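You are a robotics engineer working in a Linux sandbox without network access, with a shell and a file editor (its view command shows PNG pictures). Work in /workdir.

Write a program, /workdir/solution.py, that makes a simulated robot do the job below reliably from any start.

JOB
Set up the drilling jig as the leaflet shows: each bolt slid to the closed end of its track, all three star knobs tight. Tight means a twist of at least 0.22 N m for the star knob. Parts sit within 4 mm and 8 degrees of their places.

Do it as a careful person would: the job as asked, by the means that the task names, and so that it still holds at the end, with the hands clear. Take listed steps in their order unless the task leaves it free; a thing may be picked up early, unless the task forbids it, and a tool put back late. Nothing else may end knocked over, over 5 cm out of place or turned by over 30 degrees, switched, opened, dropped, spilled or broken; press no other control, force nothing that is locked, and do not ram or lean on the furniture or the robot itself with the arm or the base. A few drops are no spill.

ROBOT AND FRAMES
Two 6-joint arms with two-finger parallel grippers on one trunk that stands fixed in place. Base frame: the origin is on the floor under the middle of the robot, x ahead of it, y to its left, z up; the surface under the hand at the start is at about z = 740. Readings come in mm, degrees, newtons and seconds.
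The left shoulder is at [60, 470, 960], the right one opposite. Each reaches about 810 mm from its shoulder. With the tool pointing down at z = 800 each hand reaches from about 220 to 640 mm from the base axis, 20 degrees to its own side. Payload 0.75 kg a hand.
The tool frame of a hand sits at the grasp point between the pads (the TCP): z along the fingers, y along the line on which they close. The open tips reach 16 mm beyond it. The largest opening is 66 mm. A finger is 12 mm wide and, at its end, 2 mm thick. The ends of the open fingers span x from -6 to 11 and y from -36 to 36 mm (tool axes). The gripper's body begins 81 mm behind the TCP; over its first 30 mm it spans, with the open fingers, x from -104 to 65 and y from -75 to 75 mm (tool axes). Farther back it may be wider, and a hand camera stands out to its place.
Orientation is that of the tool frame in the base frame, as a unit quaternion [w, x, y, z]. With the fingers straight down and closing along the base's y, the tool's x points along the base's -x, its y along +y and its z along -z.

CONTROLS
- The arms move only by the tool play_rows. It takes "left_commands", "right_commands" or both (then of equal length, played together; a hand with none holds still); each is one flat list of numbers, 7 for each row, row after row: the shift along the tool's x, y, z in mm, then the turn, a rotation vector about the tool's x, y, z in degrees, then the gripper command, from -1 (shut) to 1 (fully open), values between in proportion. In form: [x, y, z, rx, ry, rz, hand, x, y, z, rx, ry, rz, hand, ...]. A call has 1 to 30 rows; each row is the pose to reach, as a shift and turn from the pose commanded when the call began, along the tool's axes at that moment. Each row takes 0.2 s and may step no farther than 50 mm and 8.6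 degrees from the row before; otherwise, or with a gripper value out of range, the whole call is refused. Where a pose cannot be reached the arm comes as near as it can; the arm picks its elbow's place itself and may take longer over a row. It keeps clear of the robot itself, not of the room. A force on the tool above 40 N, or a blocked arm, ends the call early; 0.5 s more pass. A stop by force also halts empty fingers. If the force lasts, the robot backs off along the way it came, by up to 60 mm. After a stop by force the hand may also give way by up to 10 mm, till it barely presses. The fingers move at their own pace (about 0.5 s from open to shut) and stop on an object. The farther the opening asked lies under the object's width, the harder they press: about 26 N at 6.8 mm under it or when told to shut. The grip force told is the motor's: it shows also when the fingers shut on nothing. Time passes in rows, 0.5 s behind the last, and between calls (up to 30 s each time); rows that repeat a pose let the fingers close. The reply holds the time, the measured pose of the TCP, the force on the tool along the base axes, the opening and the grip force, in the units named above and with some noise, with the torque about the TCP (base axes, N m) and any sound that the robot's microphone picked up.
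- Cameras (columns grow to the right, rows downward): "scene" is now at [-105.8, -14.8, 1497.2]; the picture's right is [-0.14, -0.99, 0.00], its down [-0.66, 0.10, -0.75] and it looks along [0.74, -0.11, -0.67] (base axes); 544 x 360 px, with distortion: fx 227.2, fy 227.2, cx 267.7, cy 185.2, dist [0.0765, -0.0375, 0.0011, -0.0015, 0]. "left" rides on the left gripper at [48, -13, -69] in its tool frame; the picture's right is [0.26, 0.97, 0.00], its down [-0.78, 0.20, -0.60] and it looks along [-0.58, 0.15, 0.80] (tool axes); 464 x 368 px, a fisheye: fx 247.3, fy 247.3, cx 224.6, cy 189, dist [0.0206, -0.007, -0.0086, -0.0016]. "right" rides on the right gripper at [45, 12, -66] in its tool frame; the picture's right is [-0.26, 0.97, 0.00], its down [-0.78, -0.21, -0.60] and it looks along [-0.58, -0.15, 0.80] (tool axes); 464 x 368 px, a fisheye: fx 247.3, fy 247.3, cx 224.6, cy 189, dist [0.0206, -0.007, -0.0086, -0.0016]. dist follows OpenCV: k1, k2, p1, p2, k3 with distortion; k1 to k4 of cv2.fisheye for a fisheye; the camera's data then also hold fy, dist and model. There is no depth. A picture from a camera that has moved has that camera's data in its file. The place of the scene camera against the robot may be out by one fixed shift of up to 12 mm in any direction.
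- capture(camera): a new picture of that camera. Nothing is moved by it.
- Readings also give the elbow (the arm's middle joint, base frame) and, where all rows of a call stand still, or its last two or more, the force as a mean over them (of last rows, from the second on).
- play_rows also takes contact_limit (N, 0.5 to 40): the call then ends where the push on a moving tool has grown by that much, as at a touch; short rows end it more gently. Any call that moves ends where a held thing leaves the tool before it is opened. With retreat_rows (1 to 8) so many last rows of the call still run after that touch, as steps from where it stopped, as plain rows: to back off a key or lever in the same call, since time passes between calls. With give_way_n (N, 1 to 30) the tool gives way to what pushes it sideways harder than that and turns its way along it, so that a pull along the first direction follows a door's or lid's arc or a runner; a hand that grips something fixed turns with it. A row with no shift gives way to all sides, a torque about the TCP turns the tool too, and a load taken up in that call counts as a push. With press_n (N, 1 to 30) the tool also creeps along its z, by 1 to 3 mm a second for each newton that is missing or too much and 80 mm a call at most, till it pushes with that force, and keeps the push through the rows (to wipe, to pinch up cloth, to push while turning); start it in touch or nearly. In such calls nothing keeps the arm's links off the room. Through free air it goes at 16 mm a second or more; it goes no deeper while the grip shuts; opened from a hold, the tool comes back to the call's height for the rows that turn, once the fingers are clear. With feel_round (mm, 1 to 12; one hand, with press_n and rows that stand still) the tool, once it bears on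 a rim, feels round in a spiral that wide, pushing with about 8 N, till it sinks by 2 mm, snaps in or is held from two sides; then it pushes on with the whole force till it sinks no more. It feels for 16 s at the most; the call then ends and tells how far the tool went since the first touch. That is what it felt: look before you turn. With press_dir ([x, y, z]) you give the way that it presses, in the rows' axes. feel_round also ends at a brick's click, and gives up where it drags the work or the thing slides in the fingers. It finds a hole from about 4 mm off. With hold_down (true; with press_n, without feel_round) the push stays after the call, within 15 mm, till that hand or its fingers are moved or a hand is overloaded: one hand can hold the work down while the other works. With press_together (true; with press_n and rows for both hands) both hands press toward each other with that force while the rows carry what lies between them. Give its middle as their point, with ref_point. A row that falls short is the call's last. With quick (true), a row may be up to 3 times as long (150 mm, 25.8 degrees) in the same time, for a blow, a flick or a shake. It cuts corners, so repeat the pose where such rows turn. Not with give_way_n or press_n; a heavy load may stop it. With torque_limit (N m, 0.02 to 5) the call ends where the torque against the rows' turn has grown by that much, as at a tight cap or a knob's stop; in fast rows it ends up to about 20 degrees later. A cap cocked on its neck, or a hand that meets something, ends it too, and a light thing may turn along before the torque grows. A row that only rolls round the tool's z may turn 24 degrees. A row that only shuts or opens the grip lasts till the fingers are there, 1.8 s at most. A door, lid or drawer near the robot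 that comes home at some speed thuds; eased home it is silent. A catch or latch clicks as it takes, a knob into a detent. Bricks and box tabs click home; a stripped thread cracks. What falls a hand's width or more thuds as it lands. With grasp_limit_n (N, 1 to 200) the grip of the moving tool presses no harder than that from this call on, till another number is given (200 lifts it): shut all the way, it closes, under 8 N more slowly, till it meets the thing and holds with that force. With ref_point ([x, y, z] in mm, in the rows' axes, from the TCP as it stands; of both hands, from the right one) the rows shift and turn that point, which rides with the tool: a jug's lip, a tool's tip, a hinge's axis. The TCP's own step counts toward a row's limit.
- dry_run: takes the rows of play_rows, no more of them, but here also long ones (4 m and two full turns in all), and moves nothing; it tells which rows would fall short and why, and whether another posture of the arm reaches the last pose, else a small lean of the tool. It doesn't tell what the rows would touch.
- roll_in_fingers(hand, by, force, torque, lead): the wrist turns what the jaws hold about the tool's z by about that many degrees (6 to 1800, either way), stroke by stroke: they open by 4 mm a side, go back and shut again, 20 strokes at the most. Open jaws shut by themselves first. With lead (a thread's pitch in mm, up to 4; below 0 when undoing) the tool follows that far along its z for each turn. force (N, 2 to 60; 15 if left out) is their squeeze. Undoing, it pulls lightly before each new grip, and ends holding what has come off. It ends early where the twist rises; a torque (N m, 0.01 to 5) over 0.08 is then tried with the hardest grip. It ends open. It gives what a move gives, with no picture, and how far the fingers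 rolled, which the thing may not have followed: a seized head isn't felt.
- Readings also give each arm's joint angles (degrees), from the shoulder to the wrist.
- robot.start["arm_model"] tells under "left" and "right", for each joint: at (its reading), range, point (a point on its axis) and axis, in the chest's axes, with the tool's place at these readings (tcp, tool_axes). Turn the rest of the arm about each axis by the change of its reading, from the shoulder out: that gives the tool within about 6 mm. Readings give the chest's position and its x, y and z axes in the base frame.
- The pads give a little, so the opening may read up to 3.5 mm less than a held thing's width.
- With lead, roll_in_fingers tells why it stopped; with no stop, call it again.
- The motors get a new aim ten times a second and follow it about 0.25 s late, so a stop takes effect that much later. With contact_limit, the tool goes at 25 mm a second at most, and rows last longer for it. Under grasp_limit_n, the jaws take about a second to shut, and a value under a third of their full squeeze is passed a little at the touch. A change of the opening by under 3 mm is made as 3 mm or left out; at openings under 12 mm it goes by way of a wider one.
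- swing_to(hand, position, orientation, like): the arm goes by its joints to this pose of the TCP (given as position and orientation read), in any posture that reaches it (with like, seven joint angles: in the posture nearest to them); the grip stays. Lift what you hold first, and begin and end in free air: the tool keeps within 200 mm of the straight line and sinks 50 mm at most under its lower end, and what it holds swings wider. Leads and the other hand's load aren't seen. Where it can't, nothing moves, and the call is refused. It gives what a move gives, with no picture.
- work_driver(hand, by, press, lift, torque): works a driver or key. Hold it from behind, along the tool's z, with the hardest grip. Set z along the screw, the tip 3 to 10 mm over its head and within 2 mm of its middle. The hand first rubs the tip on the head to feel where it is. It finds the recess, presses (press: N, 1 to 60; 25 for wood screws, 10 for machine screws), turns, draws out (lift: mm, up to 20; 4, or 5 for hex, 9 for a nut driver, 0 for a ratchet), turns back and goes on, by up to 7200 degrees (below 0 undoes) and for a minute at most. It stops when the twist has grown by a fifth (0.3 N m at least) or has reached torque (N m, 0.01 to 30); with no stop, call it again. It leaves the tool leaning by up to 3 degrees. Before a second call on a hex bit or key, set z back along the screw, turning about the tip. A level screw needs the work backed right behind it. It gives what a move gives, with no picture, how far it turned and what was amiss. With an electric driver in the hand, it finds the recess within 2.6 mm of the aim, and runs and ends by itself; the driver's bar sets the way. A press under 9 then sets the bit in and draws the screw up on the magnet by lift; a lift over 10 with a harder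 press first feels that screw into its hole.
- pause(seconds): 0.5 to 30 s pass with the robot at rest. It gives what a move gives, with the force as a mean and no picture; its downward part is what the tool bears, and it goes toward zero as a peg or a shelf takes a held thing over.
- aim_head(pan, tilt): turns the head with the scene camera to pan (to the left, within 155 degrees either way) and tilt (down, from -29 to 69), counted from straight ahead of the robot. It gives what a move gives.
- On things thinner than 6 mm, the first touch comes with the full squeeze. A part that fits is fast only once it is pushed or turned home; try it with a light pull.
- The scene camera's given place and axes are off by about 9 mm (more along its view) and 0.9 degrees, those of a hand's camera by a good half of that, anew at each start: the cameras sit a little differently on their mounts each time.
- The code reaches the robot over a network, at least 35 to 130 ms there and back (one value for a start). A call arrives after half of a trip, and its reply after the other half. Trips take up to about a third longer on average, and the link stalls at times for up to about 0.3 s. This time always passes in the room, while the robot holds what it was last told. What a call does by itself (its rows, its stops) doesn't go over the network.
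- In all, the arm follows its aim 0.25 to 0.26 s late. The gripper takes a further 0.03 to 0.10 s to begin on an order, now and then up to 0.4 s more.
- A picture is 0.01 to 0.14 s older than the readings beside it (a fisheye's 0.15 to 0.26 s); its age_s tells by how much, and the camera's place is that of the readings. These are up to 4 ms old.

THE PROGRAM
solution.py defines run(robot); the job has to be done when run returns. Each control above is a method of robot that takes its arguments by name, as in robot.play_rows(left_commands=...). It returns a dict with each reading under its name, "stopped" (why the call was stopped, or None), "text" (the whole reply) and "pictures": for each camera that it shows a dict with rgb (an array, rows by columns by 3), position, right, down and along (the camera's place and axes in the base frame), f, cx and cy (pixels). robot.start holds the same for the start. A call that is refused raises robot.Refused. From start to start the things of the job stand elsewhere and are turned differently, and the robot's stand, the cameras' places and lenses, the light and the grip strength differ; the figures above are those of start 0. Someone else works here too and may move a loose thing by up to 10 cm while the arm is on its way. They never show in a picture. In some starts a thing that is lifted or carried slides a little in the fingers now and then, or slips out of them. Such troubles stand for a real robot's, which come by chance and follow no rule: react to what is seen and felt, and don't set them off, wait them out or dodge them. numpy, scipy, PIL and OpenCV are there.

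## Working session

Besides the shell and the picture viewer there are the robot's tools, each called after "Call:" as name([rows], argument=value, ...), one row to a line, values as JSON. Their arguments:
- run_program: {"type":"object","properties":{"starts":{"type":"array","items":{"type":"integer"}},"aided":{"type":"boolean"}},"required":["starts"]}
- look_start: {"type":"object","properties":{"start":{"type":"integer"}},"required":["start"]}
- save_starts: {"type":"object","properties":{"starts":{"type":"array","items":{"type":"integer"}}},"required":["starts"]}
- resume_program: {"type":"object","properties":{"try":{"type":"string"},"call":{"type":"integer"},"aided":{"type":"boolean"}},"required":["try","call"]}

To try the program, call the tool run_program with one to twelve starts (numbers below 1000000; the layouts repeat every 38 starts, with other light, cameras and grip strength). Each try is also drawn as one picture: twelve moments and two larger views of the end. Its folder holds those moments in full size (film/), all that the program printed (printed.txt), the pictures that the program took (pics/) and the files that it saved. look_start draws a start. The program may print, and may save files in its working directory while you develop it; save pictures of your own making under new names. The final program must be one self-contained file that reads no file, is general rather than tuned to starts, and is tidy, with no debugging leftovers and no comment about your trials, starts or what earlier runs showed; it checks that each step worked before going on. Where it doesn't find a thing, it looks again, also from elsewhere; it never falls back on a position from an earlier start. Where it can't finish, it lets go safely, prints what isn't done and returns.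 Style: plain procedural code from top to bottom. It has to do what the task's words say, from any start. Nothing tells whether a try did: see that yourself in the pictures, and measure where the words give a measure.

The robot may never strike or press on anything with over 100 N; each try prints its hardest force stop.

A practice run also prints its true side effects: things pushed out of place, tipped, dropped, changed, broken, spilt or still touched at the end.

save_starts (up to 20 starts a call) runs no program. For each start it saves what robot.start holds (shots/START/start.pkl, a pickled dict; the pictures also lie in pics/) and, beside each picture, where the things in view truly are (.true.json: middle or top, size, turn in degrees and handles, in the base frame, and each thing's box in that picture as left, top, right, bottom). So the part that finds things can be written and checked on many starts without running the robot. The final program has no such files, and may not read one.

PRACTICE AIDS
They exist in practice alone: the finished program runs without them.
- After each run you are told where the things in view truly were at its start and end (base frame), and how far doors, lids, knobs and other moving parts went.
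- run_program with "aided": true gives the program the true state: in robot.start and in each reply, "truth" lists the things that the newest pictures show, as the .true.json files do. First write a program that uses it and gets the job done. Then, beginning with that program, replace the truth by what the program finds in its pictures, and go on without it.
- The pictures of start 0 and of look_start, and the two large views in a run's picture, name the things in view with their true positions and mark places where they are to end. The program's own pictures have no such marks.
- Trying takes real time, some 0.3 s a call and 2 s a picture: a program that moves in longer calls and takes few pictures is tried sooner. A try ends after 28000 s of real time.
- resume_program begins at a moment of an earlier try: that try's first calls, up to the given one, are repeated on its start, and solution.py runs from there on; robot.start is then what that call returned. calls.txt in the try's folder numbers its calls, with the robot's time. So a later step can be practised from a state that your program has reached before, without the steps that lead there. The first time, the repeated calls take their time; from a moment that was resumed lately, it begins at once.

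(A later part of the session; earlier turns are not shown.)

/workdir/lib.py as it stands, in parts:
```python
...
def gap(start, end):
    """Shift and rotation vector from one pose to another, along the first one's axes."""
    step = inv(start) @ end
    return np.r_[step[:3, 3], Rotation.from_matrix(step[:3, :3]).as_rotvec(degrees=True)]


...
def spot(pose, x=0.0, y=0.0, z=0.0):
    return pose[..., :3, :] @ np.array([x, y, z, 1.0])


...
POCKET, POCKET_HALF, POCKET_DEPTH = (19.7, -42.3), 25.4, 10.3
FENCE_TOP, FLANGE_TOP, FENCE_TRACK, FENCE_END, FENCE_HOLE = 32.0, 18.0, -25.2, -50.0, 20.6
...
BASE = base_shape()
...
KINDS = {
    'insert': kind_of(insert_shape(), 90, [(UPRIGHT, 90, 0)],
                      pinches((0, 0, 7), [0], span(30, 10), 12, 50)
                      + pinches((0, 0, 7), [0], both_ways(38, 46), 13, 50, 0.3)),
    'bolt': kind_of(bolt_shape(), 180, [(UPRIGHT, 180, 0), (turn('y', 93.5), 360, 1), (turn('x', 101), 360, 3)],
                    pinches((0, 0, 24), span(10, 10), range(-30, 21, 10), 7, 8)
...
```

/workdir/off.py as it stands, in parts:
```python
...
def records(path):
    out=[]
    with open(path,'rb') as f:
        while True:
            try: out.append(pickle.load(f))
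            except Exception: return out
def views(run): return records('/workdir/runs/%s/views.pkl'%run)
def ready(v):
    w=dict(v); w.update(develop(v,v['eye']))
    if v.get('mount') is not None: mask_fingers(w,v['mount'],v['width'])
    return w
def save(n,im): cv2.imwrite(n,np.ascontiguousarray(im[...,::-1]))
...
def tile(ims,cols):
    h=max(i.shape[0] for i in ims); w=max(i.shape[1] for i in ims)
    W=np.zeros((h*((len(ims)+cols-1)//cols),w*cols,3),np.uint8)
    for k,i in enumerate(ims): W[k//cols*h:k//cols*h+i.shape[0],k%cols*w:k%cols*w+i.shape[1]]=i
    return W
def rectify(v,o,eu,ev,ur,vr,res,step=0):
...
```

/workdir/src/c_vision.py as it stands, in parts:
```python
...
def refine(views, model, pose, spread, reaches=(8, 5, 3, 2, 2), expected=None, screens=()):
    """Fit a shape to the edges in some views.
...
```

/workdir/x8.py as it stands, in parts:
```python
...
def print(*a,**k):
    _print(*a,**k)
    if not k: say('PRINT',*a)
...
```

```bash
cd /workdir; cat > t42.py <<'EOF'
import sys,re,glob
# sink traces (z, pressing) of first threading for a kind
for run in sorted(sum([glob.glob('runs/%s_start*'%r) for r in sys.argv[2:]],[])):
    on=False; out=[]
    for l in open(run+'/notes.txt'):
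        if 'STEP' in l: on=sys.argv[1] in l
        if on and 'hover' in l: out.append([l.split('hover')[1].split('[')[0]]); 
        if on and 'leads' in l: out[-1].append('L'+l.split('leads')[1].split(']')[0]+']'); out.append([])
        if on and ' sink' in l and out and out[-1]:
            v=[float(x) for x in re.findall(r'-?[\d.]+',l.split('sink')[1])]
            if v[2]<2.6: out[-1].append('%.1f,%.1f/%.1f(%.0f)'%(v[0],v[1],v[2],v[6]))
    for o in out:
        if o: print(run[5:],*o[:11])
EOF
python t42.py 'the stop' 032 035; echo; python t42.py 'the fence' 032
```

```text
032_start0  0 0 0  0.3,0.2/1.2(2) 0.2,0.2/-2.0(1) -0.1,0.2/-4.2(1) 0.2,1.0/-5.9(2) -1.0,1.2/0.2(2)
032_start10  0 0 0  -2.3,0.2/1.8(-3) 0.5,0.3/0.2(-2) 1.1,0.6/0.2(0) 1.1,0.6/0.1(3) 0.3,-0.2/0.1(5) 0.5,0.6/-0.8(4) 1.0,-1.1/-0.9(4)
032_start10  0 0 0  -0.0,0.0/-0.4(-2) 0.3,0.3/-0.4(0) 0.5,0.5/-0.6(2) 1.1,0.9/-1.0(5) 0.3,0.9/-1.2(4) 0.2,1.6/-1.8(4)
032_start10  1.6 0 0  -1.1,-0.7/-1.2(-2) -0.3,-0.4/-2.6(-1) -0.5,-0.5/-6.0(-2) 0.3,-1.2/1.1(3)
032_start11  0 0 0  0.6,-0.5/-1.9(-5) 0.6,-0.4/-3.2(-4) -0.2,-1.1/-4.3(-2) -0.1,-0.9/-5.9(-1) -0.5,0.6/0.3(2)
032_start2  0 0 0  0.5,-0.3/1.4(-3) 0.8,0.7/1.5(-0) 0.5,0.3/1.4(2) 0.6,0.9/1.3(4) -0.0,1.2/1.3(4) -0.5,1.7/1.3(4)
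032_start2  0 0 0  0.2,0.1/1.3(-2) 0.3,0.4/1.3(1) 0.0,0.3/1.2(3) 0.4,1.3/1.1(6) 2.1,-0.7/-7.1(-3) 0.3,0.1/1.3(3)
032_start3  0 0 0  -0.0,-0.6/0.9(-1) -0.0,-0.6/0.7(1) -0.0,-0.6/0.6(3) 0.2,-0.9/0.6(6) 0.5,-1.0/0.5(6) 0.1,-1.1/0.5(6)
032_start3  0 0 0  0.2,-0.2/2.0(-3) 0.8,-0.7/1.5(-1) -0.4,0.3/0.0(-0) -0.1,-0.1/-2.7(-0) 0.3,0.8/-5.0(-0) 0.5,1.1/0.4(2)
032_start7  0 0 0  -1.3,0.5/1.8(-2) -1.3,0.2/0.0(-1) 2.2,-1.0/-0.5(0) 2.5,-1.2/-2.4(1) 3.1,-2.1/-2.4(3) 3.6,-2.4/-2.4(6) 5.0,-2.3/-2.0(6) 5.2,-1.9/-2.0(6)
032_start7  0 0 0  0.7,-0.6/1.6(0) 0.1,0.0/-1.6(-0) -0.0,0.3/-4.4(-0) 0.0,-0.4/-7.6(-1) 0.5,0.1/-0.2(1)
032_start8  0 0 0  -0.4,-0.4/-0.9(-4) 0.2,-1.4/-1.2(-1) 0.6,-1.8/-1.6(1) 1.9,-2.8/-1.1(4) 2.2,-3.0/-1.3(3) 2.6,-3.3/-1.5(6) 3.5,-4.2/-1.4(6)
032_start8  0 0 0  -1.2,1.0/2.5(-5) -0.1,-0.2/0.4(-2) 0.2,-0.5/-0.2(0) 0.3,-0.7/-0.2(3) 1.5,-1.5/-0.5(5) 1.4,-0.4/-7.0(-1) -0.9,-1.0/-0.8(1)
035_start13  0 0 0  -1.1,-1.0/1.1(-2) -0.2,1.7/1.0(1) 0.3,-0.4/0.8(3) 0.4,0.2/0.3(5) 1.1,0.3/-0.5(4) 0.0,-1.0/-2.1(3) 0.4,-0.6/-2.2(5)
035_start13  0 0 0  -0.4,-1.2/2.4(2) 0.0,0.8/1.9(5) 0.0,0.6/1.0(4) -0.9,-0.7/1.4(4)
035_start13  1.6 0 0  -1.7,-1.7/1.2(-3) 0.8,2.1/-1.8(-3) 1.2,2.5/-2.1(-1) 0.9,1.9/-4.7(-1) L [-4.9]
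035_start14  0 0 0  0.7,1.9/1.3(0) 0.1,-0.5/-2.7(-1) 0.3,-0.8/-4.8(-1) L [-4.4]
035_start15  0 0 0  1.5,-0.0/1.3(-2) 0.5,0.2/0.5(0) 1.0,-0.3/-3.0(-1) 1.0,-0.1/-4.7(0) L [-4.]

032_start0  0 0 0  -0.1,0.9/1.7(-3) 0.3,0.1/1.2(-1) 0.3,0.2/0.5(1) 0.9,1.1/-1.2(2) 0.3,0.6/-3.1(2) 0.8,-0.7/-6.2(2)
032_start1  0 0 0  -1.1,-1.5/0.3(-3) 0.8,1.5/1.6(-0) 0.3,0.7/-0.8(1) 0.4,0.8/-2.8(1) 0.7,0.8/-5.8(1) -0.4,-0.2/-0.0(1)
032_start10  0 0 0  0.6,-0.6/2.5(-3) 1.2,0.9/1.6(-1) -0.7,0.1/-1.5(-2) 0.2,0.8/-2.6(-1) 0.1,0.8/-4.2(0) -0.0,0.7/-7.1(-0) 0.0,0.5/0.3(2)
032_start11  0 0 0  0.3,0.0/1.1(0) 0.6,0.2/-1.8(-0) 0.9,0.4/-4.3(-0) 1.1,0.5/-6.6(0) 0.6,-0.2/0.0(2)
032_start2  0 0 0  0.1,-1.1/1.4(-6) -0.4,-0.4/1.4(-3) 0.9,1.6/0.3(-2) -1.5,0.9/-1.4(-1) -1.6,0.6/-3.6(-1) -0.6,2.5/-4.2(1) -0.6,2.3/-8.2(-0) 1.0,1.0/0.1(2)
032_start3  0 0 0  -1.0,-1.4/2.5(-3) 0.5,1.2/0.3(-1) -0.2,0.7/0.3(2) 1.0,0.3/0.2(5) 1.1,0.9/-0.4(4) -0.5,2.7/-0.8(4)
032_start3  0 0 0  -1.4,-2.0/-2.6(-4) -0.7,-1.5/-3.8(-2) -0.5,-1.1/-4.1(-0) -0.4,-1.0/-6.5(-0) 0.5,0.5/1.4(3)
032_start5  0 0 0  0.2,0.2/0.4(-2) 0.3,0.7/-0.6(-1) 0.1,0.7/-3.4(-1) 0.1,1.0/-6.1(-1) 0.4,1.2/0.2(2)
032_start6  0 0 0  0.3,1.3/1.6(1) 1.6,0.4/-2.0(0) 1.2,0.7/-3.3(2) 1.2,0.6/-5.7(2)
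032_start7  0 0 0  0.0,0.0/1.5(-1) 0.5,0.6/0.2(0) 1.2,1.1/-1.4(2) 1.4,1.3/-3.2(2) 1.4,1.2/-5.7(2) -0.6,-0.6/2.2(4) -3.3,-0.6/0.1(2)
032_start8  0 0 0  -1.2,-0.6/0.2(-3) 1.7,0.1/-1.5(-3) 1.4,0.3/-2.8(-2) 1.8,0.4/-3.4(0) 2.1,0.9/-3.9(2) 2.3,0.9/-5.8(3) -0.3,0.9/2.4(4) -0.3,1.8/2.1(4)
032_start9  0 0 0  -1.9,-1.0/-0.5(-3) -1.4,-0.2/-1.3(-1) -0.7,0.6/-3.9(-1) -0.0,0.6/-7.3(-2) -0.9,0.8/1.3(3)
```

```bash
cd /workdir; cat > t43.py <<'EOF'
from off import *
ims=[]
for a in sys.argv[1:]:
    run,n=a.split(':'); n=int(n)
    v=ready({v['n']:v for v in views(run)}[n]); F=records(f'runs/{run}/fits.pkl')
    f=[T for a,k,T in F if a==n and k=='fence'][0]; b=[T for a,k,T in F if a==n and k=='base'][-1]
    s=1 if spot(inv(f)@v['eye'])[0]<0 else -1
    fit=refine([v],KINDS['fence'],f,[20,20,20,10,10,10],(3,2,2)); 
    print(a,'free fence',np.round(gap(f,fit['pose']),2).tolist(),'sd',np.round(np.sqrt(np.diag(inv(fit['information']))),2).tolist())
    scr=[p@inv(f) for p in KINDS['fence']['solids']]
    fit=refine([v],BASE,b,[20,20,20,10,10,10],(3,2,2),screens=scr)
    print('      free base',np.round(gap(b,fit['pose']),2).tolist(),'sd',np.round(np.sqrt(np.diag(inv(fit['information']))),2).tolist())
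    R=f[:3,:3]
    row=[rectify(v,spot(f,s*100,FENCE_HOLE,18),R[:,0],R[:,1],(-10,10),(-10,10),0.08,4.7),
         rectify(v,spot(f,s*150,-25,32),R[:,0],R[:,1],(-10,10),(-10,10),0.08,5),
         rectify(v,spot(f,-50,-25.2,32),R[:,0],R[:,1],(-10,10),(-10,10),0.08,5),
         rectify(v,spot(b,POCKET[0],POCKET[1],26),b[:3,0],b[:3,1],(-50,50),(-50,50),0.4,25)]
    ims+=row
save('tmp/a.png',tile(ims,4))
EOF
grep -n "return {'pose'" -B3 -A4 src/c_vision.py | head -20; python t43.py 035_start12:268 035_start14:291 035_start14:349 035_start13:$(grep -m2 hover runs/035_start13/notes.txt | tail -1 | sed -E 's/\[([0-9]+).*/\1/')
```

```text
153-    found, order = weight * clear * np.exp(-(slope @ step - offset) ** 2), np.argsort(bearing)
154-    sector = (7.999 * np.cumsum(weight[order]) / (weight.sum() + 1e-9)).astype(int)
155-    shares = np.sort(np.bincount(sector, found[order], 8)) * 8 / (weight.sum() + 2)
156:    return {'pose': pose, 'match': shares.mean(), 'all round': shares[:3].mean(), 'information': information,
157-            'across': found @ slope[:, :2] ** 2 / (weight @ slope[:, :2] ** 2 + 4)}
158-
159-
160-def belief(pose, point, spread, frame=np.eye(4)):
035_start12:268 free fence [-0.04, -0.0, -0.0, -0.01, -0.01, 0.0] sd [0.95, 0.28, 0.39, 0.31, 0.16, 0.1]
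      free base [-0.06, -0.13, -0.31, -0.14, -0.03, 0.01] sd [0.35, 0.42, 1.05, 0.6, 0.62, 0.33]
035_start14:291 free fence [0.12, -0.02, 0.04, -0.03, 0.0, 0.0] sd [0.73, 0.2, 0.3, 0.29, 0.14, 0.09]
      free base [-0.02, -0.03, -0.05, -0.03, 0.05, -0.01] sd [0.56, 0.6, 1.34, 0.61, 0.53, 0.38]
035_start14:349 free fence [-0.14, 0.02, -0.04, 0.03, 0.0, -0.0] sd [0.98, 0.19, 0.26, 0.27, 0.15, 0.09]
      free base [0.05, 0.06, 0.11, 0.05, 0.04, -0.02] sd [0.66, 0.61, 1.31, 0.57, 0.51, 0.42]
035_start13:292 free fence [-0.12, 0.04, -0.07, 0.06, 0.01, 0.0] sd [0.78, 0.26, 0.41, 0.36, 0.16, 0.09]
      free base [0.01, 0.06, 0.17, 0.08, -0.1, 0.05] sd [0.23, 0.32, 0.74, 0.46, 0.48, 0.31]
```

View /workdir/tmp/a.png

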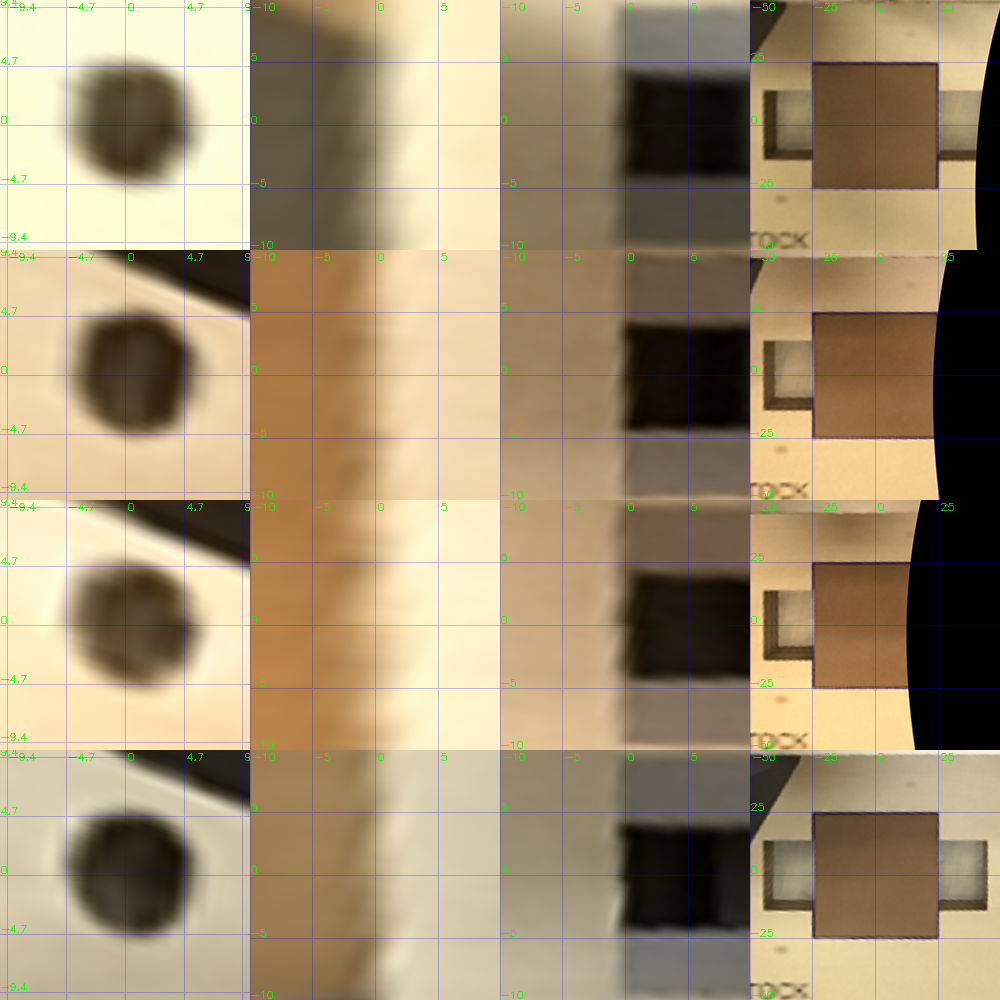

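```bash
cd /workdir; wc -l src/*.py; cat src/d_motion.py
```

```text
   143 src/a_geometry.py
   182 src/b_models.py
    93 src/b_parts.py
   210 src/c_vision.py
   233 src/d_motion.py
   107 src/e_calibration.py
   193 src/f_survey.py
   161 src/g_plan.py
   216 src/h_handling.py
    74 src/i_base.py
   437 src/j_fitting.py
    36 src/k_steps.py
   103 src/z_run.py
  2188 total
# ---------------------------------------------------------------- moving an arm

FRICTION = np.array([0.25, 0.6, 0.4, 0.03, 0.03, 0.08])
MOST_SAG = np.array([3, 5, 5, 3, 4, 1])
ROLL_END = 172.5


def read_pose(reply, side):
    w, x, y, z = reply[side + '_orientation']
    pose = shift(*reply[side + '_position'])
    pose[:3, :3] = Rotation.from_quat([x, y, z, w]).as_matrix()
    return pose


def new_arm(robot, side):
    pose = read_pose(robot.start, side)
    q = inverse(side, pose)
    return {'robot': robot, 'side': side, 'errors': np.zeros(9), 'command': pose, 'q': q, 'aim': q,
            'way': np.zeros(6), 'sag': np.zeros(6), 'friction': FRICTION.copy(), 'opening': FULL_WIDTH,
            'width': robot.start[side + '_width'], 'reply': robot.start, 'load': None, 'mount': None, 'adrift': False,
            'given_mount': inv(pose) @ given_place(robot.start['pictures'][side])}


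def tool(arm):
    return true_pose(arm['side'], arm['errors'], arm['q'])


def aimed(arm):
    """Where the tool would be if nothing held it back."""
    return true_pose(arm['side'], arm['errors'], arm['aim'])


def note(arm, reply):
    arm['reply'], arm['width'] = reply, reply[arm['side'] + '_width']
    arm['q'] = inverse(arm['side'], read_pose(reply, arm['side']))


def resume(arm):
    """After a stop the command is where the arm is, but for a roll that shows at the next free move."""
    arm.update(aim=arm['q'], way=np.zeros(6), sag=np.zeros(6), command=forward(arm['side'], arm['q']), adrift=True)


def drive(arm, path, free=True, pace=(45.0, 8.0), rest=0, **options):
    """Play a path of joint angles, leading each joint by what its sag and friction will hold back.

    In free air the lag that remains at the end corrects the estimates of both.
    """
    side, before, old_way = arm['side'], arm['q'], arm['way']
    poses = [arm['command']]
    for q in path:
        q = np.r_[q[:5], np.clip(arm['aim'][5] + wrap(q[5] - arm['aim'][5]), -ROLL_END, ROLL_END)]
        arm['way'] = np.where(np.abs(q - arm['aim']) > 0.01, np.sign(q - arm['aim']), arm['way'])
        arm['aim'] = q
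        pose = forward(side, q + arm['sag'] + arm['way'] * arm['friction'])
        step = gap(poses[-1], pose)
        poses += between(poses[-1], pose, 1 + int(max(norm(step[:3]) / pace[0], norm(step[3:]) / pace[1])))
    poses = poses[1:] + poses[-1:] * rest
    for first in range(0, len(poses), 30):
        rows = [[*gap(arm['command'], pose), 2 * arm['opening'] / FULL_WIDTH - 1] for pose in poses[first:first + 30]]
        reply = arm['robot'].play_rows(**{side + '_commands': [float(v) for v in np.ravel(rows)]}, **options)
        arm['command'] = poses[first:first + 30][-1]
        note(arm, reply)
        if reply['stopped']:
            resume(arm)
            if 'torque_limit' in options and 'torque' in reply['stopped']:
                return
            raise Trouble(f"the {side} arm was stopped ({reply['stopped']})")
    if free and np.abs(arm['aim'] - arm['q']).max() > 3: say('  LATE', arm['aim'] - arm['q'], arm['sag'], len(poses))
    if free:
        if arm['adrift']:
            arm['command'] = arm['command'] @ turn('z', arm['q'][5] - arm['aim'][5])
            arm.update(aim=np.r_[arm['aim'][:5], arm['q'][5]], adrift=False)
        if norm(gap(aimed(arm), tool(arm)) / [40, 40, 40, 9, 9, 9]) > 1:
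            resume(arm)
            raise Trouble(f'the {side} arm did not get where it was sent')
        late = np.clip(arm['aim'] - arm['q'], -2, 2)
        turned_back = (arm['way'] * old_way < 0) & (norm((arm['q'] - before)[:3]) < 4)
        share = 0.35 * turned_back * np.clip(late, -0.5, 0.5)
        arm['friction'] = np.clip(arm['friction'] + share * arm['way'], 0.5 * FRICTION, 1.7 * FRICTION)
        arm['sag'] = np.clip(arm['sag'] + late - share, -MOST_SAG, MOST_SAG)
        arm['aim'] = arm['q']


def glide(arm, goal, step=15.0, **options):
    """Move the tool along a straight line."""
    start = aimed(arm)
    way = gap(start, goal)
    path = between(start, goal, 1 + int(max(norm(way[:3]) / step, norm(way[3:]) / 6)))
    drive(arm, joints_for(arm, np.array(path)), **options)


def settle(arm, goal, point=(0, 0, 0), within=(2.0, 4.0)):
    """Bring a point that rides with the tool near to where the goal pose has it, sideways and in height."""
    for _ in range(4):
        now = tool(arm)
        miss, askew = spot(goal, *point) - spot(now, *point), norm(gap(now, goal)[3:])
        if norm(miss[:2]) < within[0] and abs(miss[2]) < within[1] and askew < 1.2:
            break
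        q = joints_for(arm, goal)
        drive(arm, [np.where(np.abs(q - arm['q']) > [0.08, 0.15, 0.2, 0.25, 0.25, 0.25], q, arm['q'])])


def offset(pose, goal, point):
    """How far a point that rides with a pose is from where the goal has it, and the turn, along the room's axes."""
    return np.r_[spot(pose, *point) - spot(goal, *point), goal[:3, :3] @ gap(goal, pose)[3:]]


def ease(arm, way, step=3.0, free=False, **options):
    """Shift the tool's aim by a short way along the room's axes."""
    glide(arm, shift(*way) @ aimed(arm), step, free=free, **options)


def wrist_turns(arm, point, moves):
    """The turns of the joints that shift a point of the tool by x and y and turn it about the upright, with the wrist alone."""
    now = tool(arm)
    rates = [offset(true_pose(arm['side'], arm['errors'], arm['q'] + step), now, point)[[0, 1, 5]] for step in np.eye(6)[3:]]
    return np.array(moves) @ inv(rates) @ np.eye(6)[3:]


def swivel(arm, point, moves):
    """Make small moves with the wrist, which does not stick."""
    drive(arm, arm['aim'] + wrist_turns(arm, point, moves), free=False)


def slack(arm):
    """Where the tool would be if nothing held its wrist back."""
    return true_pose(arm['side'], arm['errors'], np.r_[arm['q'][:3], arm['aim'][3:]])


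def feed(arm, point, way, moves, **options):
    """Shift the tool's aim by a short way while the wrist makes small moves."""
    path = joints_for(arm, np.array(between(aimed(arm), shift(*way) @ aimed(arm), len(moves))))
    drive(arm, path + wrist_turns(arm, point, moves), free=False, **options)


def trim(arm, goal, point, tries=3):
    """Line a point of the tool up with a pose, at whatever height it is."""
    for _ in range(tries):
        off = offset(tool(arm), goal, point)
        if norm(off[:2]) < 0.4 and abs(off[5]) < 0.3:
            break
        swivel(arm, point, [-off[[0, 1, 5]]])


def poise(arm, goal, point):
    """Come straight down on a pose, so that the joints are set for going on downward."""
    glide(arm, shift(z=10) @ goal, step=8, rest=1)
    settle(arm, shift(z=10) @ goal, point)
    ease(arm, -offset(tool(arm), goal, point)[2] * UP, free=True)
    trim(arm, goal, point, 1)


def pressing(arm, point):
    """How far under a point of the tool its aim lies; each millimetre makes about two newtons."""
    return offset(tool(arm), aimed(arm), point)[2]


def lower(arm, goal, point, height):
    """Come down to a height over the goal in ever shorter steps, or until the tool is held up."""
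    for _ in range(12):
        over = offset(tool(arm), goal, point)[2] - height
        if over < 0.3 or pressing(arm, point) > 3.5:
            break
        ease(arm, -min(0.25 + 0.5 * over, 2.5) * UP)


def relieve(arm):
    """Take the lead off the large joints, so that they stay where they are when the fingers open."""
    arm.update(aim=np.r_[arm['q'][:3], arm['aim'][3:]], way=arm['way'] * [0, 0, 0, 1, 1, 1])
    drive(arm, [arm['aim']], free=False)


def roll(arm, angle, speed=21.0, **options):
    """Turn the last joint alone to an angle; return the twist that the tool meets there."""
    drive(arm, np.linspace(arm['aim'], np.r_[arm['aim'][:5], angle], 2 + int(abs(angle - arm['aim'][5]) / 110))[1:],
          free=False, pace=(45.0, speed), **options)
    return arm['reply'][arm['side'] + '_ft_torque'][2]


def reachable(arm, pose):
    """The pose, drawn in toward the shoulder if the wrist could not get that far."""
    wrist = spot(pose, z=-HAND) - shoulder(arm['side']) - arm['errors'][6:]
    excess = norm(wrist[:2]) - np.sqrt(595.0 ** 2 - wrist[2] ** 2)
    return shift(*-max(excess, 0) * unit(wrist[:2])) @ pose


def sweep_of(arm, start, goal):
    """The tool's poses when the joints turn evenly from one pose to another."""
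    first, last = joints_for(arm, np.array([start, goal]))
    count = 2 + int(max(np.abs(last - first).max() / 7, norm(spot(goal) - spot(start)) / 30))
    return np.array([true_pose(arm['side'], arm['errors'], q) for q in np.linspace(first, last, count + 1)])


def travel(arm, goal, height, **options):
    """Go up to a height, over to the goal by the joints, and down to it."""
    start = tool(arm)
    ends = [reachable(arm, shift(z=max(height - pose[2, 3], 0)) @ pose) for pose in (start, goal)]
    path = between(start, ends[0], 1 + int(norm(spot(ends[0]) - spot(start)) / 20))
    way = sweep_of(arm, *ends)
    for pose, level in zip(way[1:], np.linspace(ends[0][2, 3], ends[1][2, 3], len(way))[1:]):
        path.append(reachable(arm, shift(z=max(level - pose[2, 3], 0)) @ pose))
    path += between(ends[1], goal, 1 + int(norm(spot(ends[1]) - spot(goal)) / 20))
    path = joints_for(arm, np.array(path))
    path[:, 3:] = np.clip(path[:, 3:], JOINT_LOW[3:] - 4, JOINT_HIGH[3:] + 4)
    drive(arm, path, **options)


def set_fingers(arm, opening):
    if opening == arm['opening'] and abs(arm['width'] - opening) < 2:
        return
    arm['opening'] = float(opening)
    row = [0.0] * 6 + [2 * arm['opening'] / FULL_WIDTH - 1]
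    note(arm, arm['robot'].play_rows(**{arm['side'] + '_commands': row}, grasp_limit_n=200))


def park(arm):
    home = shift(330, 470 * SIDES[arm['side']], 960) @ DOWN
    if norm(spot(tool(arm)) - spot(home)) > 40:
        travel(arm, home, 930)


def snap(arm):
    """A view from the hand's camera."""
    side = arm['side']
    picture = arm['robot'].capture(camera=side)['pictures'][side]
    arm['q'] = inverse(side, given_place(picture) @ inv(arm['given_mount']))
    view = develop(picture, None if arm['mount'] is None else tool(arm) @ arm['mount'])
    view['q'], view['tool'] = arm['q'], tool(arm)
    if arm['mount'] is not None:
        mask_fingers(view, arm['mount'], arm['width'])
    return view
```

```bash
cd /workdir; cat src/g_plan.py src/h_handling.py
```

```text
# ---------------------------------------------------------------- planning

REGRASP, HOPELESS = 4.0, 40.0


def terrain(heights):
    """A height map widened to suit the fine, coarser and coarsest points of the gripper's outline."""
    return np.array([widen(heights, radius) for radius in (3, 8, 24)])


def clearance(land, poses, points, coarseness):
    """How high the lowest of some points that ride with each pose stays over the land."""
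    world = apply(poses, points)
    index = cells(world)
    return (world[..., 2] - land[coarseness.astype(int), index[..., 0], index[..., 1]]).min(-1)


def spread_for(width):
    """How far to open the fingers around a part."""
    return np.minimum(width + 20, FULL_WIDTH)


def tool_costs(arm, tools, openings, land=None):
    """How awkward some tool poses are, in reach, in lean and in room for the gripper."""
    lean = 180 - tilt(tools)
    cost, upright = np.full(lean.shape, np.inf), (lean < 56) & (np.abs(tools[..., 2, 1]) < 0.4)
    cost[upright] = strain(arm, tools[upright])
    cost += (lean / 45) ** 2 + 8 * tools[..., 2, 1] ** 2
    if land is not None:
        good = np.isfinite(cost)
        openings = np.minimum(np.broadcast_to(openings, cost.shape)[good], FULL_WIDTH)
        room = clearance(land, tools[good], gripper_points(openings), GRIPPER[:, 4])
        cost[good] += np.where(room < -16, np.inf, np.maximum(-room - 1, 0) + 2 * np.maximum(-room - 8, 0))
    return cost


def grip_costs(arm, kind, poses, land=None, play=20.0):
    """The cost of each grip (last axis) on each twin (last but one) of a part at some poses."""
    kind = KINDS[kind]
    tools = poses[..., None, None, :, :] @ kind['twins'][:, None] @ kind['grips']
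    return tool_costs(arm, tools, kind['widths'] + play, land) + kind['costs']


def poor_view(tools, side):
    """The cost of a hand's camera standing elsewhere than on one side of the tool; a longer vector counts more."""
    return norm(side) - unit(tools[..., :2, 0]) @ side[:2]


def fitting_costs(arm, step, base, land=None):
    """The cost of each grip on each twin for fitting a part to the base at one pose or at many."""
    kind = KINDS[step['kind']]
    cost = grip_costs(arm, step['kind'], base[..., None, :, :] @ step['way'], land, 8.0).max(-3)
    cost += ((180 - tilt(kind['grips'])) / (12 if step['kind'] == 'bolt' else 35)) ** 2
    cost += poor_view(step['seat'] @ kind['twins'][:, None] @ kind['grips'], step['camera'])
    return cost + np.where(kind['costs'] > 0, np.inf, 0)


def pushing_costs(arm, step, base, length, land=None):
    """The cost of each way to push a bolt the last length of its track, with the base at one pose or at many."""
    tools = np.array([step['seat'] @ shift(y=-y) for y in np.linspace(length, 0, 2 if land is None else 5)])[:, None] @ PUSHES
    cost = tool_costs(arm, base[..., None, None, :, :] @ tools, PUSH_OPENING, land).max(-2)
    return cost + poor_view(tools[-1], 0.5 * unit(spot(step['seat'])[:2] * np.abs(step['seat'][:2, 0]))) + 2 * PUSHES[:, 0, 1] ** 2


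def staging_spots(cell, part):
    """Some level, open places on which a part can be set down: for each arm, and where both come near."""
    heights = height_map(cell, others(cell, part))
    points = lattice(np.arange(cell['edge'] + 45, 600, 10), span(500, 10), [0])
    points[:, 2] = height_at(heights, points)
    level = height_at(widen(heights, 32) + widen(-heights, 28), points) < 0.2
    level &= (points[:, 2] < TABLE + BASE_TOP + 1) & (points[:, 2] != TABLE + BASE_TOP - POCKET_DEPTH)
    points = points[level]
    clutter = sum(np.minimum(height_at(widen(heights, radius), points) - points[:, 2], 40) for radius in (50, 90))
    left, right = (norm((points - shoulder(side))[:, :2], axis=1) for side in SIDES)
    away = norm(points - centre(part), axis=1) + norm(points - spot(cell['base']), axis=1)
    spots = []
    for cost in (np.abs(left - 440) + 0.4 * away, np.abs(right - 440) + 0.4 * away,
                 np.maximum(left + 40, right) * 3, np.maximum(left, right + 40) * 3):
        cost = cost + 1.5 * clutter
        for _ in range(2 * bool(len(points))):
            spots.append(points[cost.argmin()])
            cost[norm(points - spots[-1], axis=1) < 45] = np.inf
    return np.unique(np.reshape(spots, (-1, 3)), axis=0)


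def plan(cell, step, part):
    """The first move on the cheapest way to get a part into a hand that can fit it.

    The move names the arm, the twin and grip to take, and where to set the part down; None there means to fit it.
    """
    kind, arms = part['kind'], [cell[side] for side in SIDES]
    land = terrain(height_map(cell, others(cell, part)))
    taking = np.array([grip_costs(arm, kind, part['pose'], land) for arm in arms])
    taking += 2 * np.bincount(part.get('missed', []), minlength=taking.shape[2])
    fitting = np.array([fitting_costs(arm, step, cell['base'], land).min(0) for arm in arms])
    onward, stages = fitting, []
    if kind != 'fence' and (taking.min(1) + fitting).min() > REGRASP:
        ways, extra = resting(kind, 20)
        stages = np.concatenate([shift(*point) @ ways for point in staging_spots(cell, part)] + [ways[:0]])
        holding = np.array([grip_costs(arm, kind, stages, land).min(1) for arm in arms])
        for _ in range(3):
            left_to_do = REGRASP + np.resize(extra, len(stages)) + (holding + onward[:, None]).min((0, 2))
            laying = holding + left_to_do[:, None]
            onward = np.minimum(fitting, laying.min(1, initial=np.inf))
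    total = taking + onward[:, None]
    a, twin, grip = np.unravel_index(total.argmin(), total.shape)
    stage = None if fitting[a, grip] <= onward[a, grip] else stages[laying[a, :, grip].argmin()]
    return {'cost': total.min(), 'part': part, 'arm': arms[a], 'twin': twin, 'grip': grip, 'stage': stage}


def work_cost(cell, steps, bases):
    """How awkward the steps are with the base at some poses, counting parts that need handing over.

    The next step counts most, as the base can be moved again later.
    """
    total = np.maximum(cell['edge'] + 65 - bases[..., 0, 3], 0) / 4
    for weight, step in zip(0.3 + 0.7 * 0.6 ** np.arange(len(steps)), steps):
        costs = []
        for side in SIDES:
            cost = fitting_costs(cell[side], step, bases).min(-2)
            if step['kind'] == 'fence':
                cost += sum(grip_costs(cell[side], 'fence', part['pose'])[0] for part in others(cell) if part['kind'] == 'fence')
            elif (side == 'left') != (step['kind'] in ('bolt', 'knob')):
                cost += 1.5
            costs.append(cost.min(-1))
        cost = np.minimum(*costs)
        if step['kind'] == 'bolt':
            cost += np.minimum(*(pushing_costs(cell[side], step, bases, step['length']).min(-1) for side in SIDES))
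            cost += np.clip((cell['edge'] + 40 - spot(bases @ step['way'][1])[..., 0]) / 20, 0, 2)
        total = total + weight * np.minimum(cost, HOPELESS if step is steps[0] else 12)
    return total


def crowding(heights, bases):
    """For the base at some poses: whether it would touch something, nearly touch it, or have a track's mouth blocked."""
    area, mouths = lattice(span(150, 12.5), span(100, 12.5), [0]), lattice([-TRACK_X, TRACK_X], [-115, -130], [0])
    return [height_at(widen(heights, margin), apply(bases, points)).max(-1) > TABLE + limit
            for points, margin, limit in ((area, 2, 1), (area, 12, 1), (mouths, 25, 12))]


def better_place(cell, steps):
    """The nearby pose of the base that suits the steps best, its cost, and the cost of leaving the base alone."""
    here = np.array([*cell['base'][:2, 3], heading(cell['base'])])
    places = lattice(np.arange(cell['edge'] + 70, max(here[0], 480) + 1, 15), here[1] + span(120, 20), here[2] + span(60, 10))
    bases, halfway = (np.array([flat(*place) for place in column]) for column in (places, (places + here) / 2))
    loose = [part for part in cell['parts'] if part['state'] == 'loose' and not on_base(cell, part)]
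    boards, heights = height_map(cell, [part for part in loose if part['kind'] == 'fence'], False), height_map(cell, loose, False)
    roomy, (_, shoves, blocked_mouth) = ~crowding(boards, bases)[1], crowding(heights, bases)
    effort = norm((places - here)[:, :2], axis=1) / 100 + np.abs(places - here)[:, 2] / 15
    effort += 4 * crowding(heights, halfway)[0] + 8 * shoves + np.maximum(cell['edge'] + 115 - places[:, 0], 0) / 25
    mouth_cost = 6 * (fitted(cell, 'fence') is None and steps[0]['kind'] != 'fence')
    effort += mouth_cost * blocked_mouth
    chosen = np.nonzero(roomy)[0]
    cost = np.concatenate([work_cost(cell, steps, bases[part]) for part in np.array_split(chosen, 1 + len(chosen) // 100)])
    staying = work_cost(cell, steps, cell['base']) + mouth_cost * crowding(heights, cell['base'])[2]
    if not len(chosen):
        return cell['base'], staying, staying
    best = (cost + effort[chosen]).argmin()
    return bases[chosen[best]], cost[best] + effort[chosen[best]], staying


# ---------------------------------------------------------------- going, looking, taking and setting down

def make_room(cell, arm):
    for side in SIDES:
        if cell[side] is not arm:
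            park(cell[side])


def go(cell, arm, goal, **options):
    """Travel to a pose, high enough for the gripper and its load to clear everything on the way."""
    make_room(cell, arm)
    points = gripper_points(max(arm['width'], arm['opening']))
    if arm['load']:
        points = np.r_[points, apply(inv(arm['grip']), KINDS[arm['load']['kind']]['at'][::4])]
    land = widen(height_map(cell, others(cell)), 24)[None]
    way = sweep_of(arm, tool(arm), goal)
    needed = way[:, 2, 3] - clearance(land, way, points, np.zeros(len(points)))
    travel(arm, goal, min(needed.max() + 18, TABLE + 230), **options)


def look_at(cell, point, distance, arm=None, unlike=None):
    """Take a view of a point with a free hand, from a direction unlike a given one; return the arm and the view."""
    land, choices = terrain(height_map(cell, others(cell))), []
    for arm in [arm] if arm else [cell[side] for side in SIDES]:
        poses, cost = viewpoints(arm, point, distance, TABLE + 40)
        q, sight = joints_for(arm, poses), unit(spot(poses @ arm['mount']) - point)
        cost += np.abs(q[:, [3, 5]]).sum(1) / 120 + np.abs(q - arm['q']).max(1) / 200 + 3 * np.abs(sight[:, 2] - 0.9)
        cost += np.maximum(25 - clearance(land, poses, gripper_points(FULL_WIDTH), GRIPPER[:, 4]), 0)
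        if unlike is not None:
            cost -= 4 * np.minimum(norm(sight - unit(unlike - point), axis=1), 0.6)
        choices += [(cost.min(), arm, poses[cost.argmin()])] if len(poses) else []
    if not choices or min(choice[0] for choice in choices) > 15:
        if distance > 300:
            raise Trouble('a place on the table cannot be looked at')
        return look_at(cell, point, distance + 45, None, unlike)
    _, arm, pose = min(choices, key=lambda choice: choice[0])
    arm['opening'] = FULL_WIDTH
    go(cell, arm, pose, rest=2)
    return arm, snap(arm)


def take_stock(cell):
    """Look over the table until every part is accounted for, first where one was last seen, and each time from other places."""
    zones = [lattice([380, 500, 620], [240 * s, 410 * s], [TABLE + 10])[[0, 2, 4, 5, 3, 1]] for s in (1, -1)]
    zones += [lattice([350, 470, 590], [-80, 80], [TABLE + 10])[[1, 3, 5, 4, 2, 0]]]
    for near in cell['last seen'][-1:]:
        zones.sort(key=lambda zone: norm(zone.mean(0) - near))
        zones.insert(0, lattice(near[0] + span(50, 100), near[1] + span(50, 100), [TABLE + 10])[[0, 1, 3, 2]])
    aside = np.r_[circle(30, 5)[2 * cell['vain searches'] % 5], 0] * (cell['vain searches'] > 0)
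    for zone in zones:
        if any(missing(cell, kind) for kind in COUNTS):
            gather(cell, [look_at(cell, point + aside, 235)[1] for point in zone])
    if any(missing(cell, kind) for kind in COUNTS):
        cell['vain searches'] += 1
        cell['false leads'].clear()


def move_base(cell, pose):
    """Note a new pose of the base, and so of all that is fitted to it or stands on it."""
    base = flat(*pose[:2, 3], heading(pose))
    for part in others(cell):
        if part['state'] == 'fitted' or on_base(cell, part):
            part['pose'] = base @ inv(cell['base']) @ part['pose']
    cell['base'] = base


def see_base(cell, view):
    """The pose of the base, and of the fence with it once that is on, as one close view has it."""
    fence, spread, reaches = fitted(cell, 'fence'), [6, 6, 2.5, 0.8, 0.8, 3], (16, 12, 8, 5, 3, 2, 2)
    model, screens = FENCED_BASE if fence else BASE, screens_of(cell, fence)
    fit = refine([view], model, cell['base'], spread, reaches, screens=screens)
    for x, y in ((0, 0), (0, -6), (0, 6), (-6, 0), (6, 0)):
        nearby = refine([view], model, cell['base'] @ shift(x, y), spread, reaches[2:], screens=screens)
        fit = nearby if merit(nearby) > merit(fit) + 0.02 * bool(x or y) else fit
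    for reach, step, angle, enough in ((12, 2, 3, 0.62), (48, 4, 24, 0.52), (120, 6, 42, 0.42)):
        if merit(fit) < enough:
            poses = [cell['base'] @ turn('z', yaw) for yaw in span(angle, step / 2)]
            wider = search([view], model, poses, lattice(span(reach, step), span(reach, step), [0]), step, spread, 6, reaches, screens)
            fit = wider if merit(wider) > max(merit(fit) + 0.04, 0.3) + reach / 1200 else fit
    say(' base', gap(cell['base'], fit['pose']), fit['match'], 10 * fit['across']); overlay(view, 'base', fit['pose'])
    if fit['match'] < 0.32:
        raise Trouble('the base is not where it was')
    move_base(cell, fit['pose'])
    return fit['pose']


def nearest_twin(kind, pose, like):
    twins = pose @ KINDS[kind]['twins']
    return twins[(twins[:, :3, :3] * like[:3, :3]).sum((1, 2)).argmax()]


def see_loose(cell, view, part):
    """Find a loose part again in a close view; where it lies square, hold the fit to that."""
    model = KINDS[part['kind']]
    seen = [weigh([view], part['kind'], part['pose']), recognise(cell, [view], part['kind'], centre(part), 12, part)]
    seen[0]['match'] += 0.03
    seen = max(seen, key=lambda fit: fit['match'])
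    if seen['match'] < CONVINCING[part['kind']]:
        return False
    pose = nearest_twin(part['kind'], seen['pose'], part['pose'])
    ups = np.array([(way @ twin)[2, :3] for way, *_ in model['rests'] for twin in model['twins']]) @ pose[:3, :3].T
    up = ups[ups[:, 2].argmax()]
    if up[2] > np.cos(np.radians(5)):
        middle = spot(pose, *model['middle'])
        level = shift(*middle) @ nudge([0, 0, 0, *np.degrees(np.cross(up, UP))]) @ shift(*-middle) @ pose
        prior = belief(level, model['middle'], [4, 4, 2, 0.8, 0.8, 8])
        pose = refine([view], model, pose, prior, (4, 3, 2, 2), level)['pose']
    part.update(pose=pose, match=seen['match'])
    return True


def lose(cell, part):
    """Strike a part off the list, so that it is searched for."""
    cell['parts'] = [other for other in cell['parts'] if other is not part]
    cell['last seen'].append(centre(part))


def take(cell, move):
    """Look at a part and grip it as planned; False if it lies so differently that the plan is void."""
    arm, part = move['arm'], move['part']
    model = KINDS[part['kind']]
    grip, width = model['twins'][move['twin']] @ model['grips'][move['grip']], model['widths'][move['grip']]
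    planned = part['pose'] @ grip
    arm['opening'] = spread_for(width)
    go(cell, arm, reachable(arm, planned @ shift(z=-48)), rest=2)
    view = snap(arm)
    if not see_loose(cell, view, part):
        if not see_loose(cell, look_at(cell, centre(part), 190, arm, spot(view['eye']))[1], part):
            lose(cell, part)
            cell['false leads'].append(centre(part))
            raise Trouble(f"a {part['kind']} is not where it was")
        arm['opening'] = spread_for(width)
        go(cell, arm, reachable(arm, planned @ shift(z=-48)), rest=2)
    goal = part['pose'] @ grip
    change = gap(planned, goal)
    if norm(change[:3]) > 15 or norm(change[3:]) > 10:
        return False
    goal = reachable(arm, goal)
    glide(arm, goal @ shift(z=-22), rest=1)
    settle(arm, goal @ shift(z=-22), within=(1.5, 4))
    glide(arm, goal, step=6, rest=1, free=False)
    set_fingers(arm, 0)
    if not width - 6 < arm['width'] < width + 5:
        let_go(arm, spread_for(width))
        part.setdefault('missed', []).append(move['grip'])
        return False
    x, _, z, _, pitch, _ = gap(part['pose'] @ grip, tool(arm))
    arm.update(load=part, hold=grip, grip=grip @ nudge([x, 0, z, 0, pitch, 0]), span=width, origin=part['pose'])
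    if part['kind'] == 'fence':
        arm['origin'] = cell.setdefault('home of the fence', part['pose'])
    part['state'] = 'held'
    glide(arm, reachable(arm, shift(z=25) @ tool(arm)), step=8, rest=1)
    return True


def holding(arm):
    return abs(arm['width'] - arm['span']) < 6.5


def see_load(arm, view):
    """Check how the held part sits between the fingers."""
    part = arm['load']
    model, pose = KINDS[part['kind']], view['tool'] @ inv(arm['grip'])
    pad = spot(arm['grip'], PAD_X, 0, 10)
    prior = belief(pose, pad, [2, 0.6, 2, 1.2, 3, 5 if part['kind'] in ('bolt', 'knob') else 1.2], view['tool'])
    fit = refine([view], model, pose, prior, (10, 7, 5, 3, 2, 2))
    if fit['match'] < 0.5:
        poses = [view['tool'] @ shift(PAD_X, 0, 10) @ turn('y', angle) @ shift(-PAD_X, 0, -10) @ inv(arm['grip'])
                 for angle in span(24, 4)]
        shifts = lattice(span(9, 1.5), [0], span(9, 1.5)) @ view['tool'][:3, :3].T
        slid = search([view], model, poses, shifts, 1.2, prior, 5, (7, 5, 3, 2, 2))
        fit = slid if slid['match'] > max(fit['match'] + 0.1, 0.45) else fit
    if not holding(arm):
        raise Trouble(f"the {part['kind']} has left the fingers")
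    part['pose'] = fit['pose'] if fit['match'] > 0.2 else pose
    arm['grip'] = inv(part['pose']) @ view['tool']


def let_go(arm, opening, state='loose'):
    """Open the fingers and draw them straight up."""
    if arm['load']:
        arm['load'].update(pose=tool(arm) @ inv(arm['grip']), state=state)
        arm['load'] = None
    set_fingers(arm, opening)
    glide(arm, reachable(arm, shift(z=40) @ tool(arm)), step=8, rest=1)


def set_down(cell, arm, stage):
    """Lay the held part at a twin of a pose."""
    part = arm['load']
    twins = stage @ KINDS[part['kind']]['twins']
    tools = twins @ arm['grip']
    stage = twins[(np.minimum(strain(arm, tools), 99) + ((180 - tilt(tools)) / 15) ** 2).argmin()]
    go(cell, arm, reachable(arm, shift(z=22) @ stage @ arm['grip']), rest=2)
    see_load(arm, snap(arm))
    glide(arm, reachable(arm, shift(z=-7) @ stage @ arm['grip']), step=5, rest=2, free=False)
    let_go(arm, spread_for(arm['span']))
    part['pose'] = shift(*(centre(part) - spot(stage, *KINDS[part['kind']]['middle']))[:2]) @ stage


def fetch(cell, step):
    """Get a part for a step into a hand that can fit it, setting it down and taking it anew as needed."""
    for _ in range(12):
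        parts = [part for part in cell['parts'] if part['kind'] == step['kind'] and part['state'] == 'loose']
        move = min((plan(cell, step, part) for part in parts), key=lambda move: move['cost'], default={'cost': np.inf})
        if not np.isfinite(move['cost']):
            for part in parts:
                lose(cell, part)
            raise Trouble(f"no {step['kind']} can be brought to its place")
        if take(cell, move):
            if move['stage'] is None:
                return move['arm']
            set_down(cell, move['arm'], move['stage'])
    raise Trouble(f"the {step['kind']} could not be taken")
```

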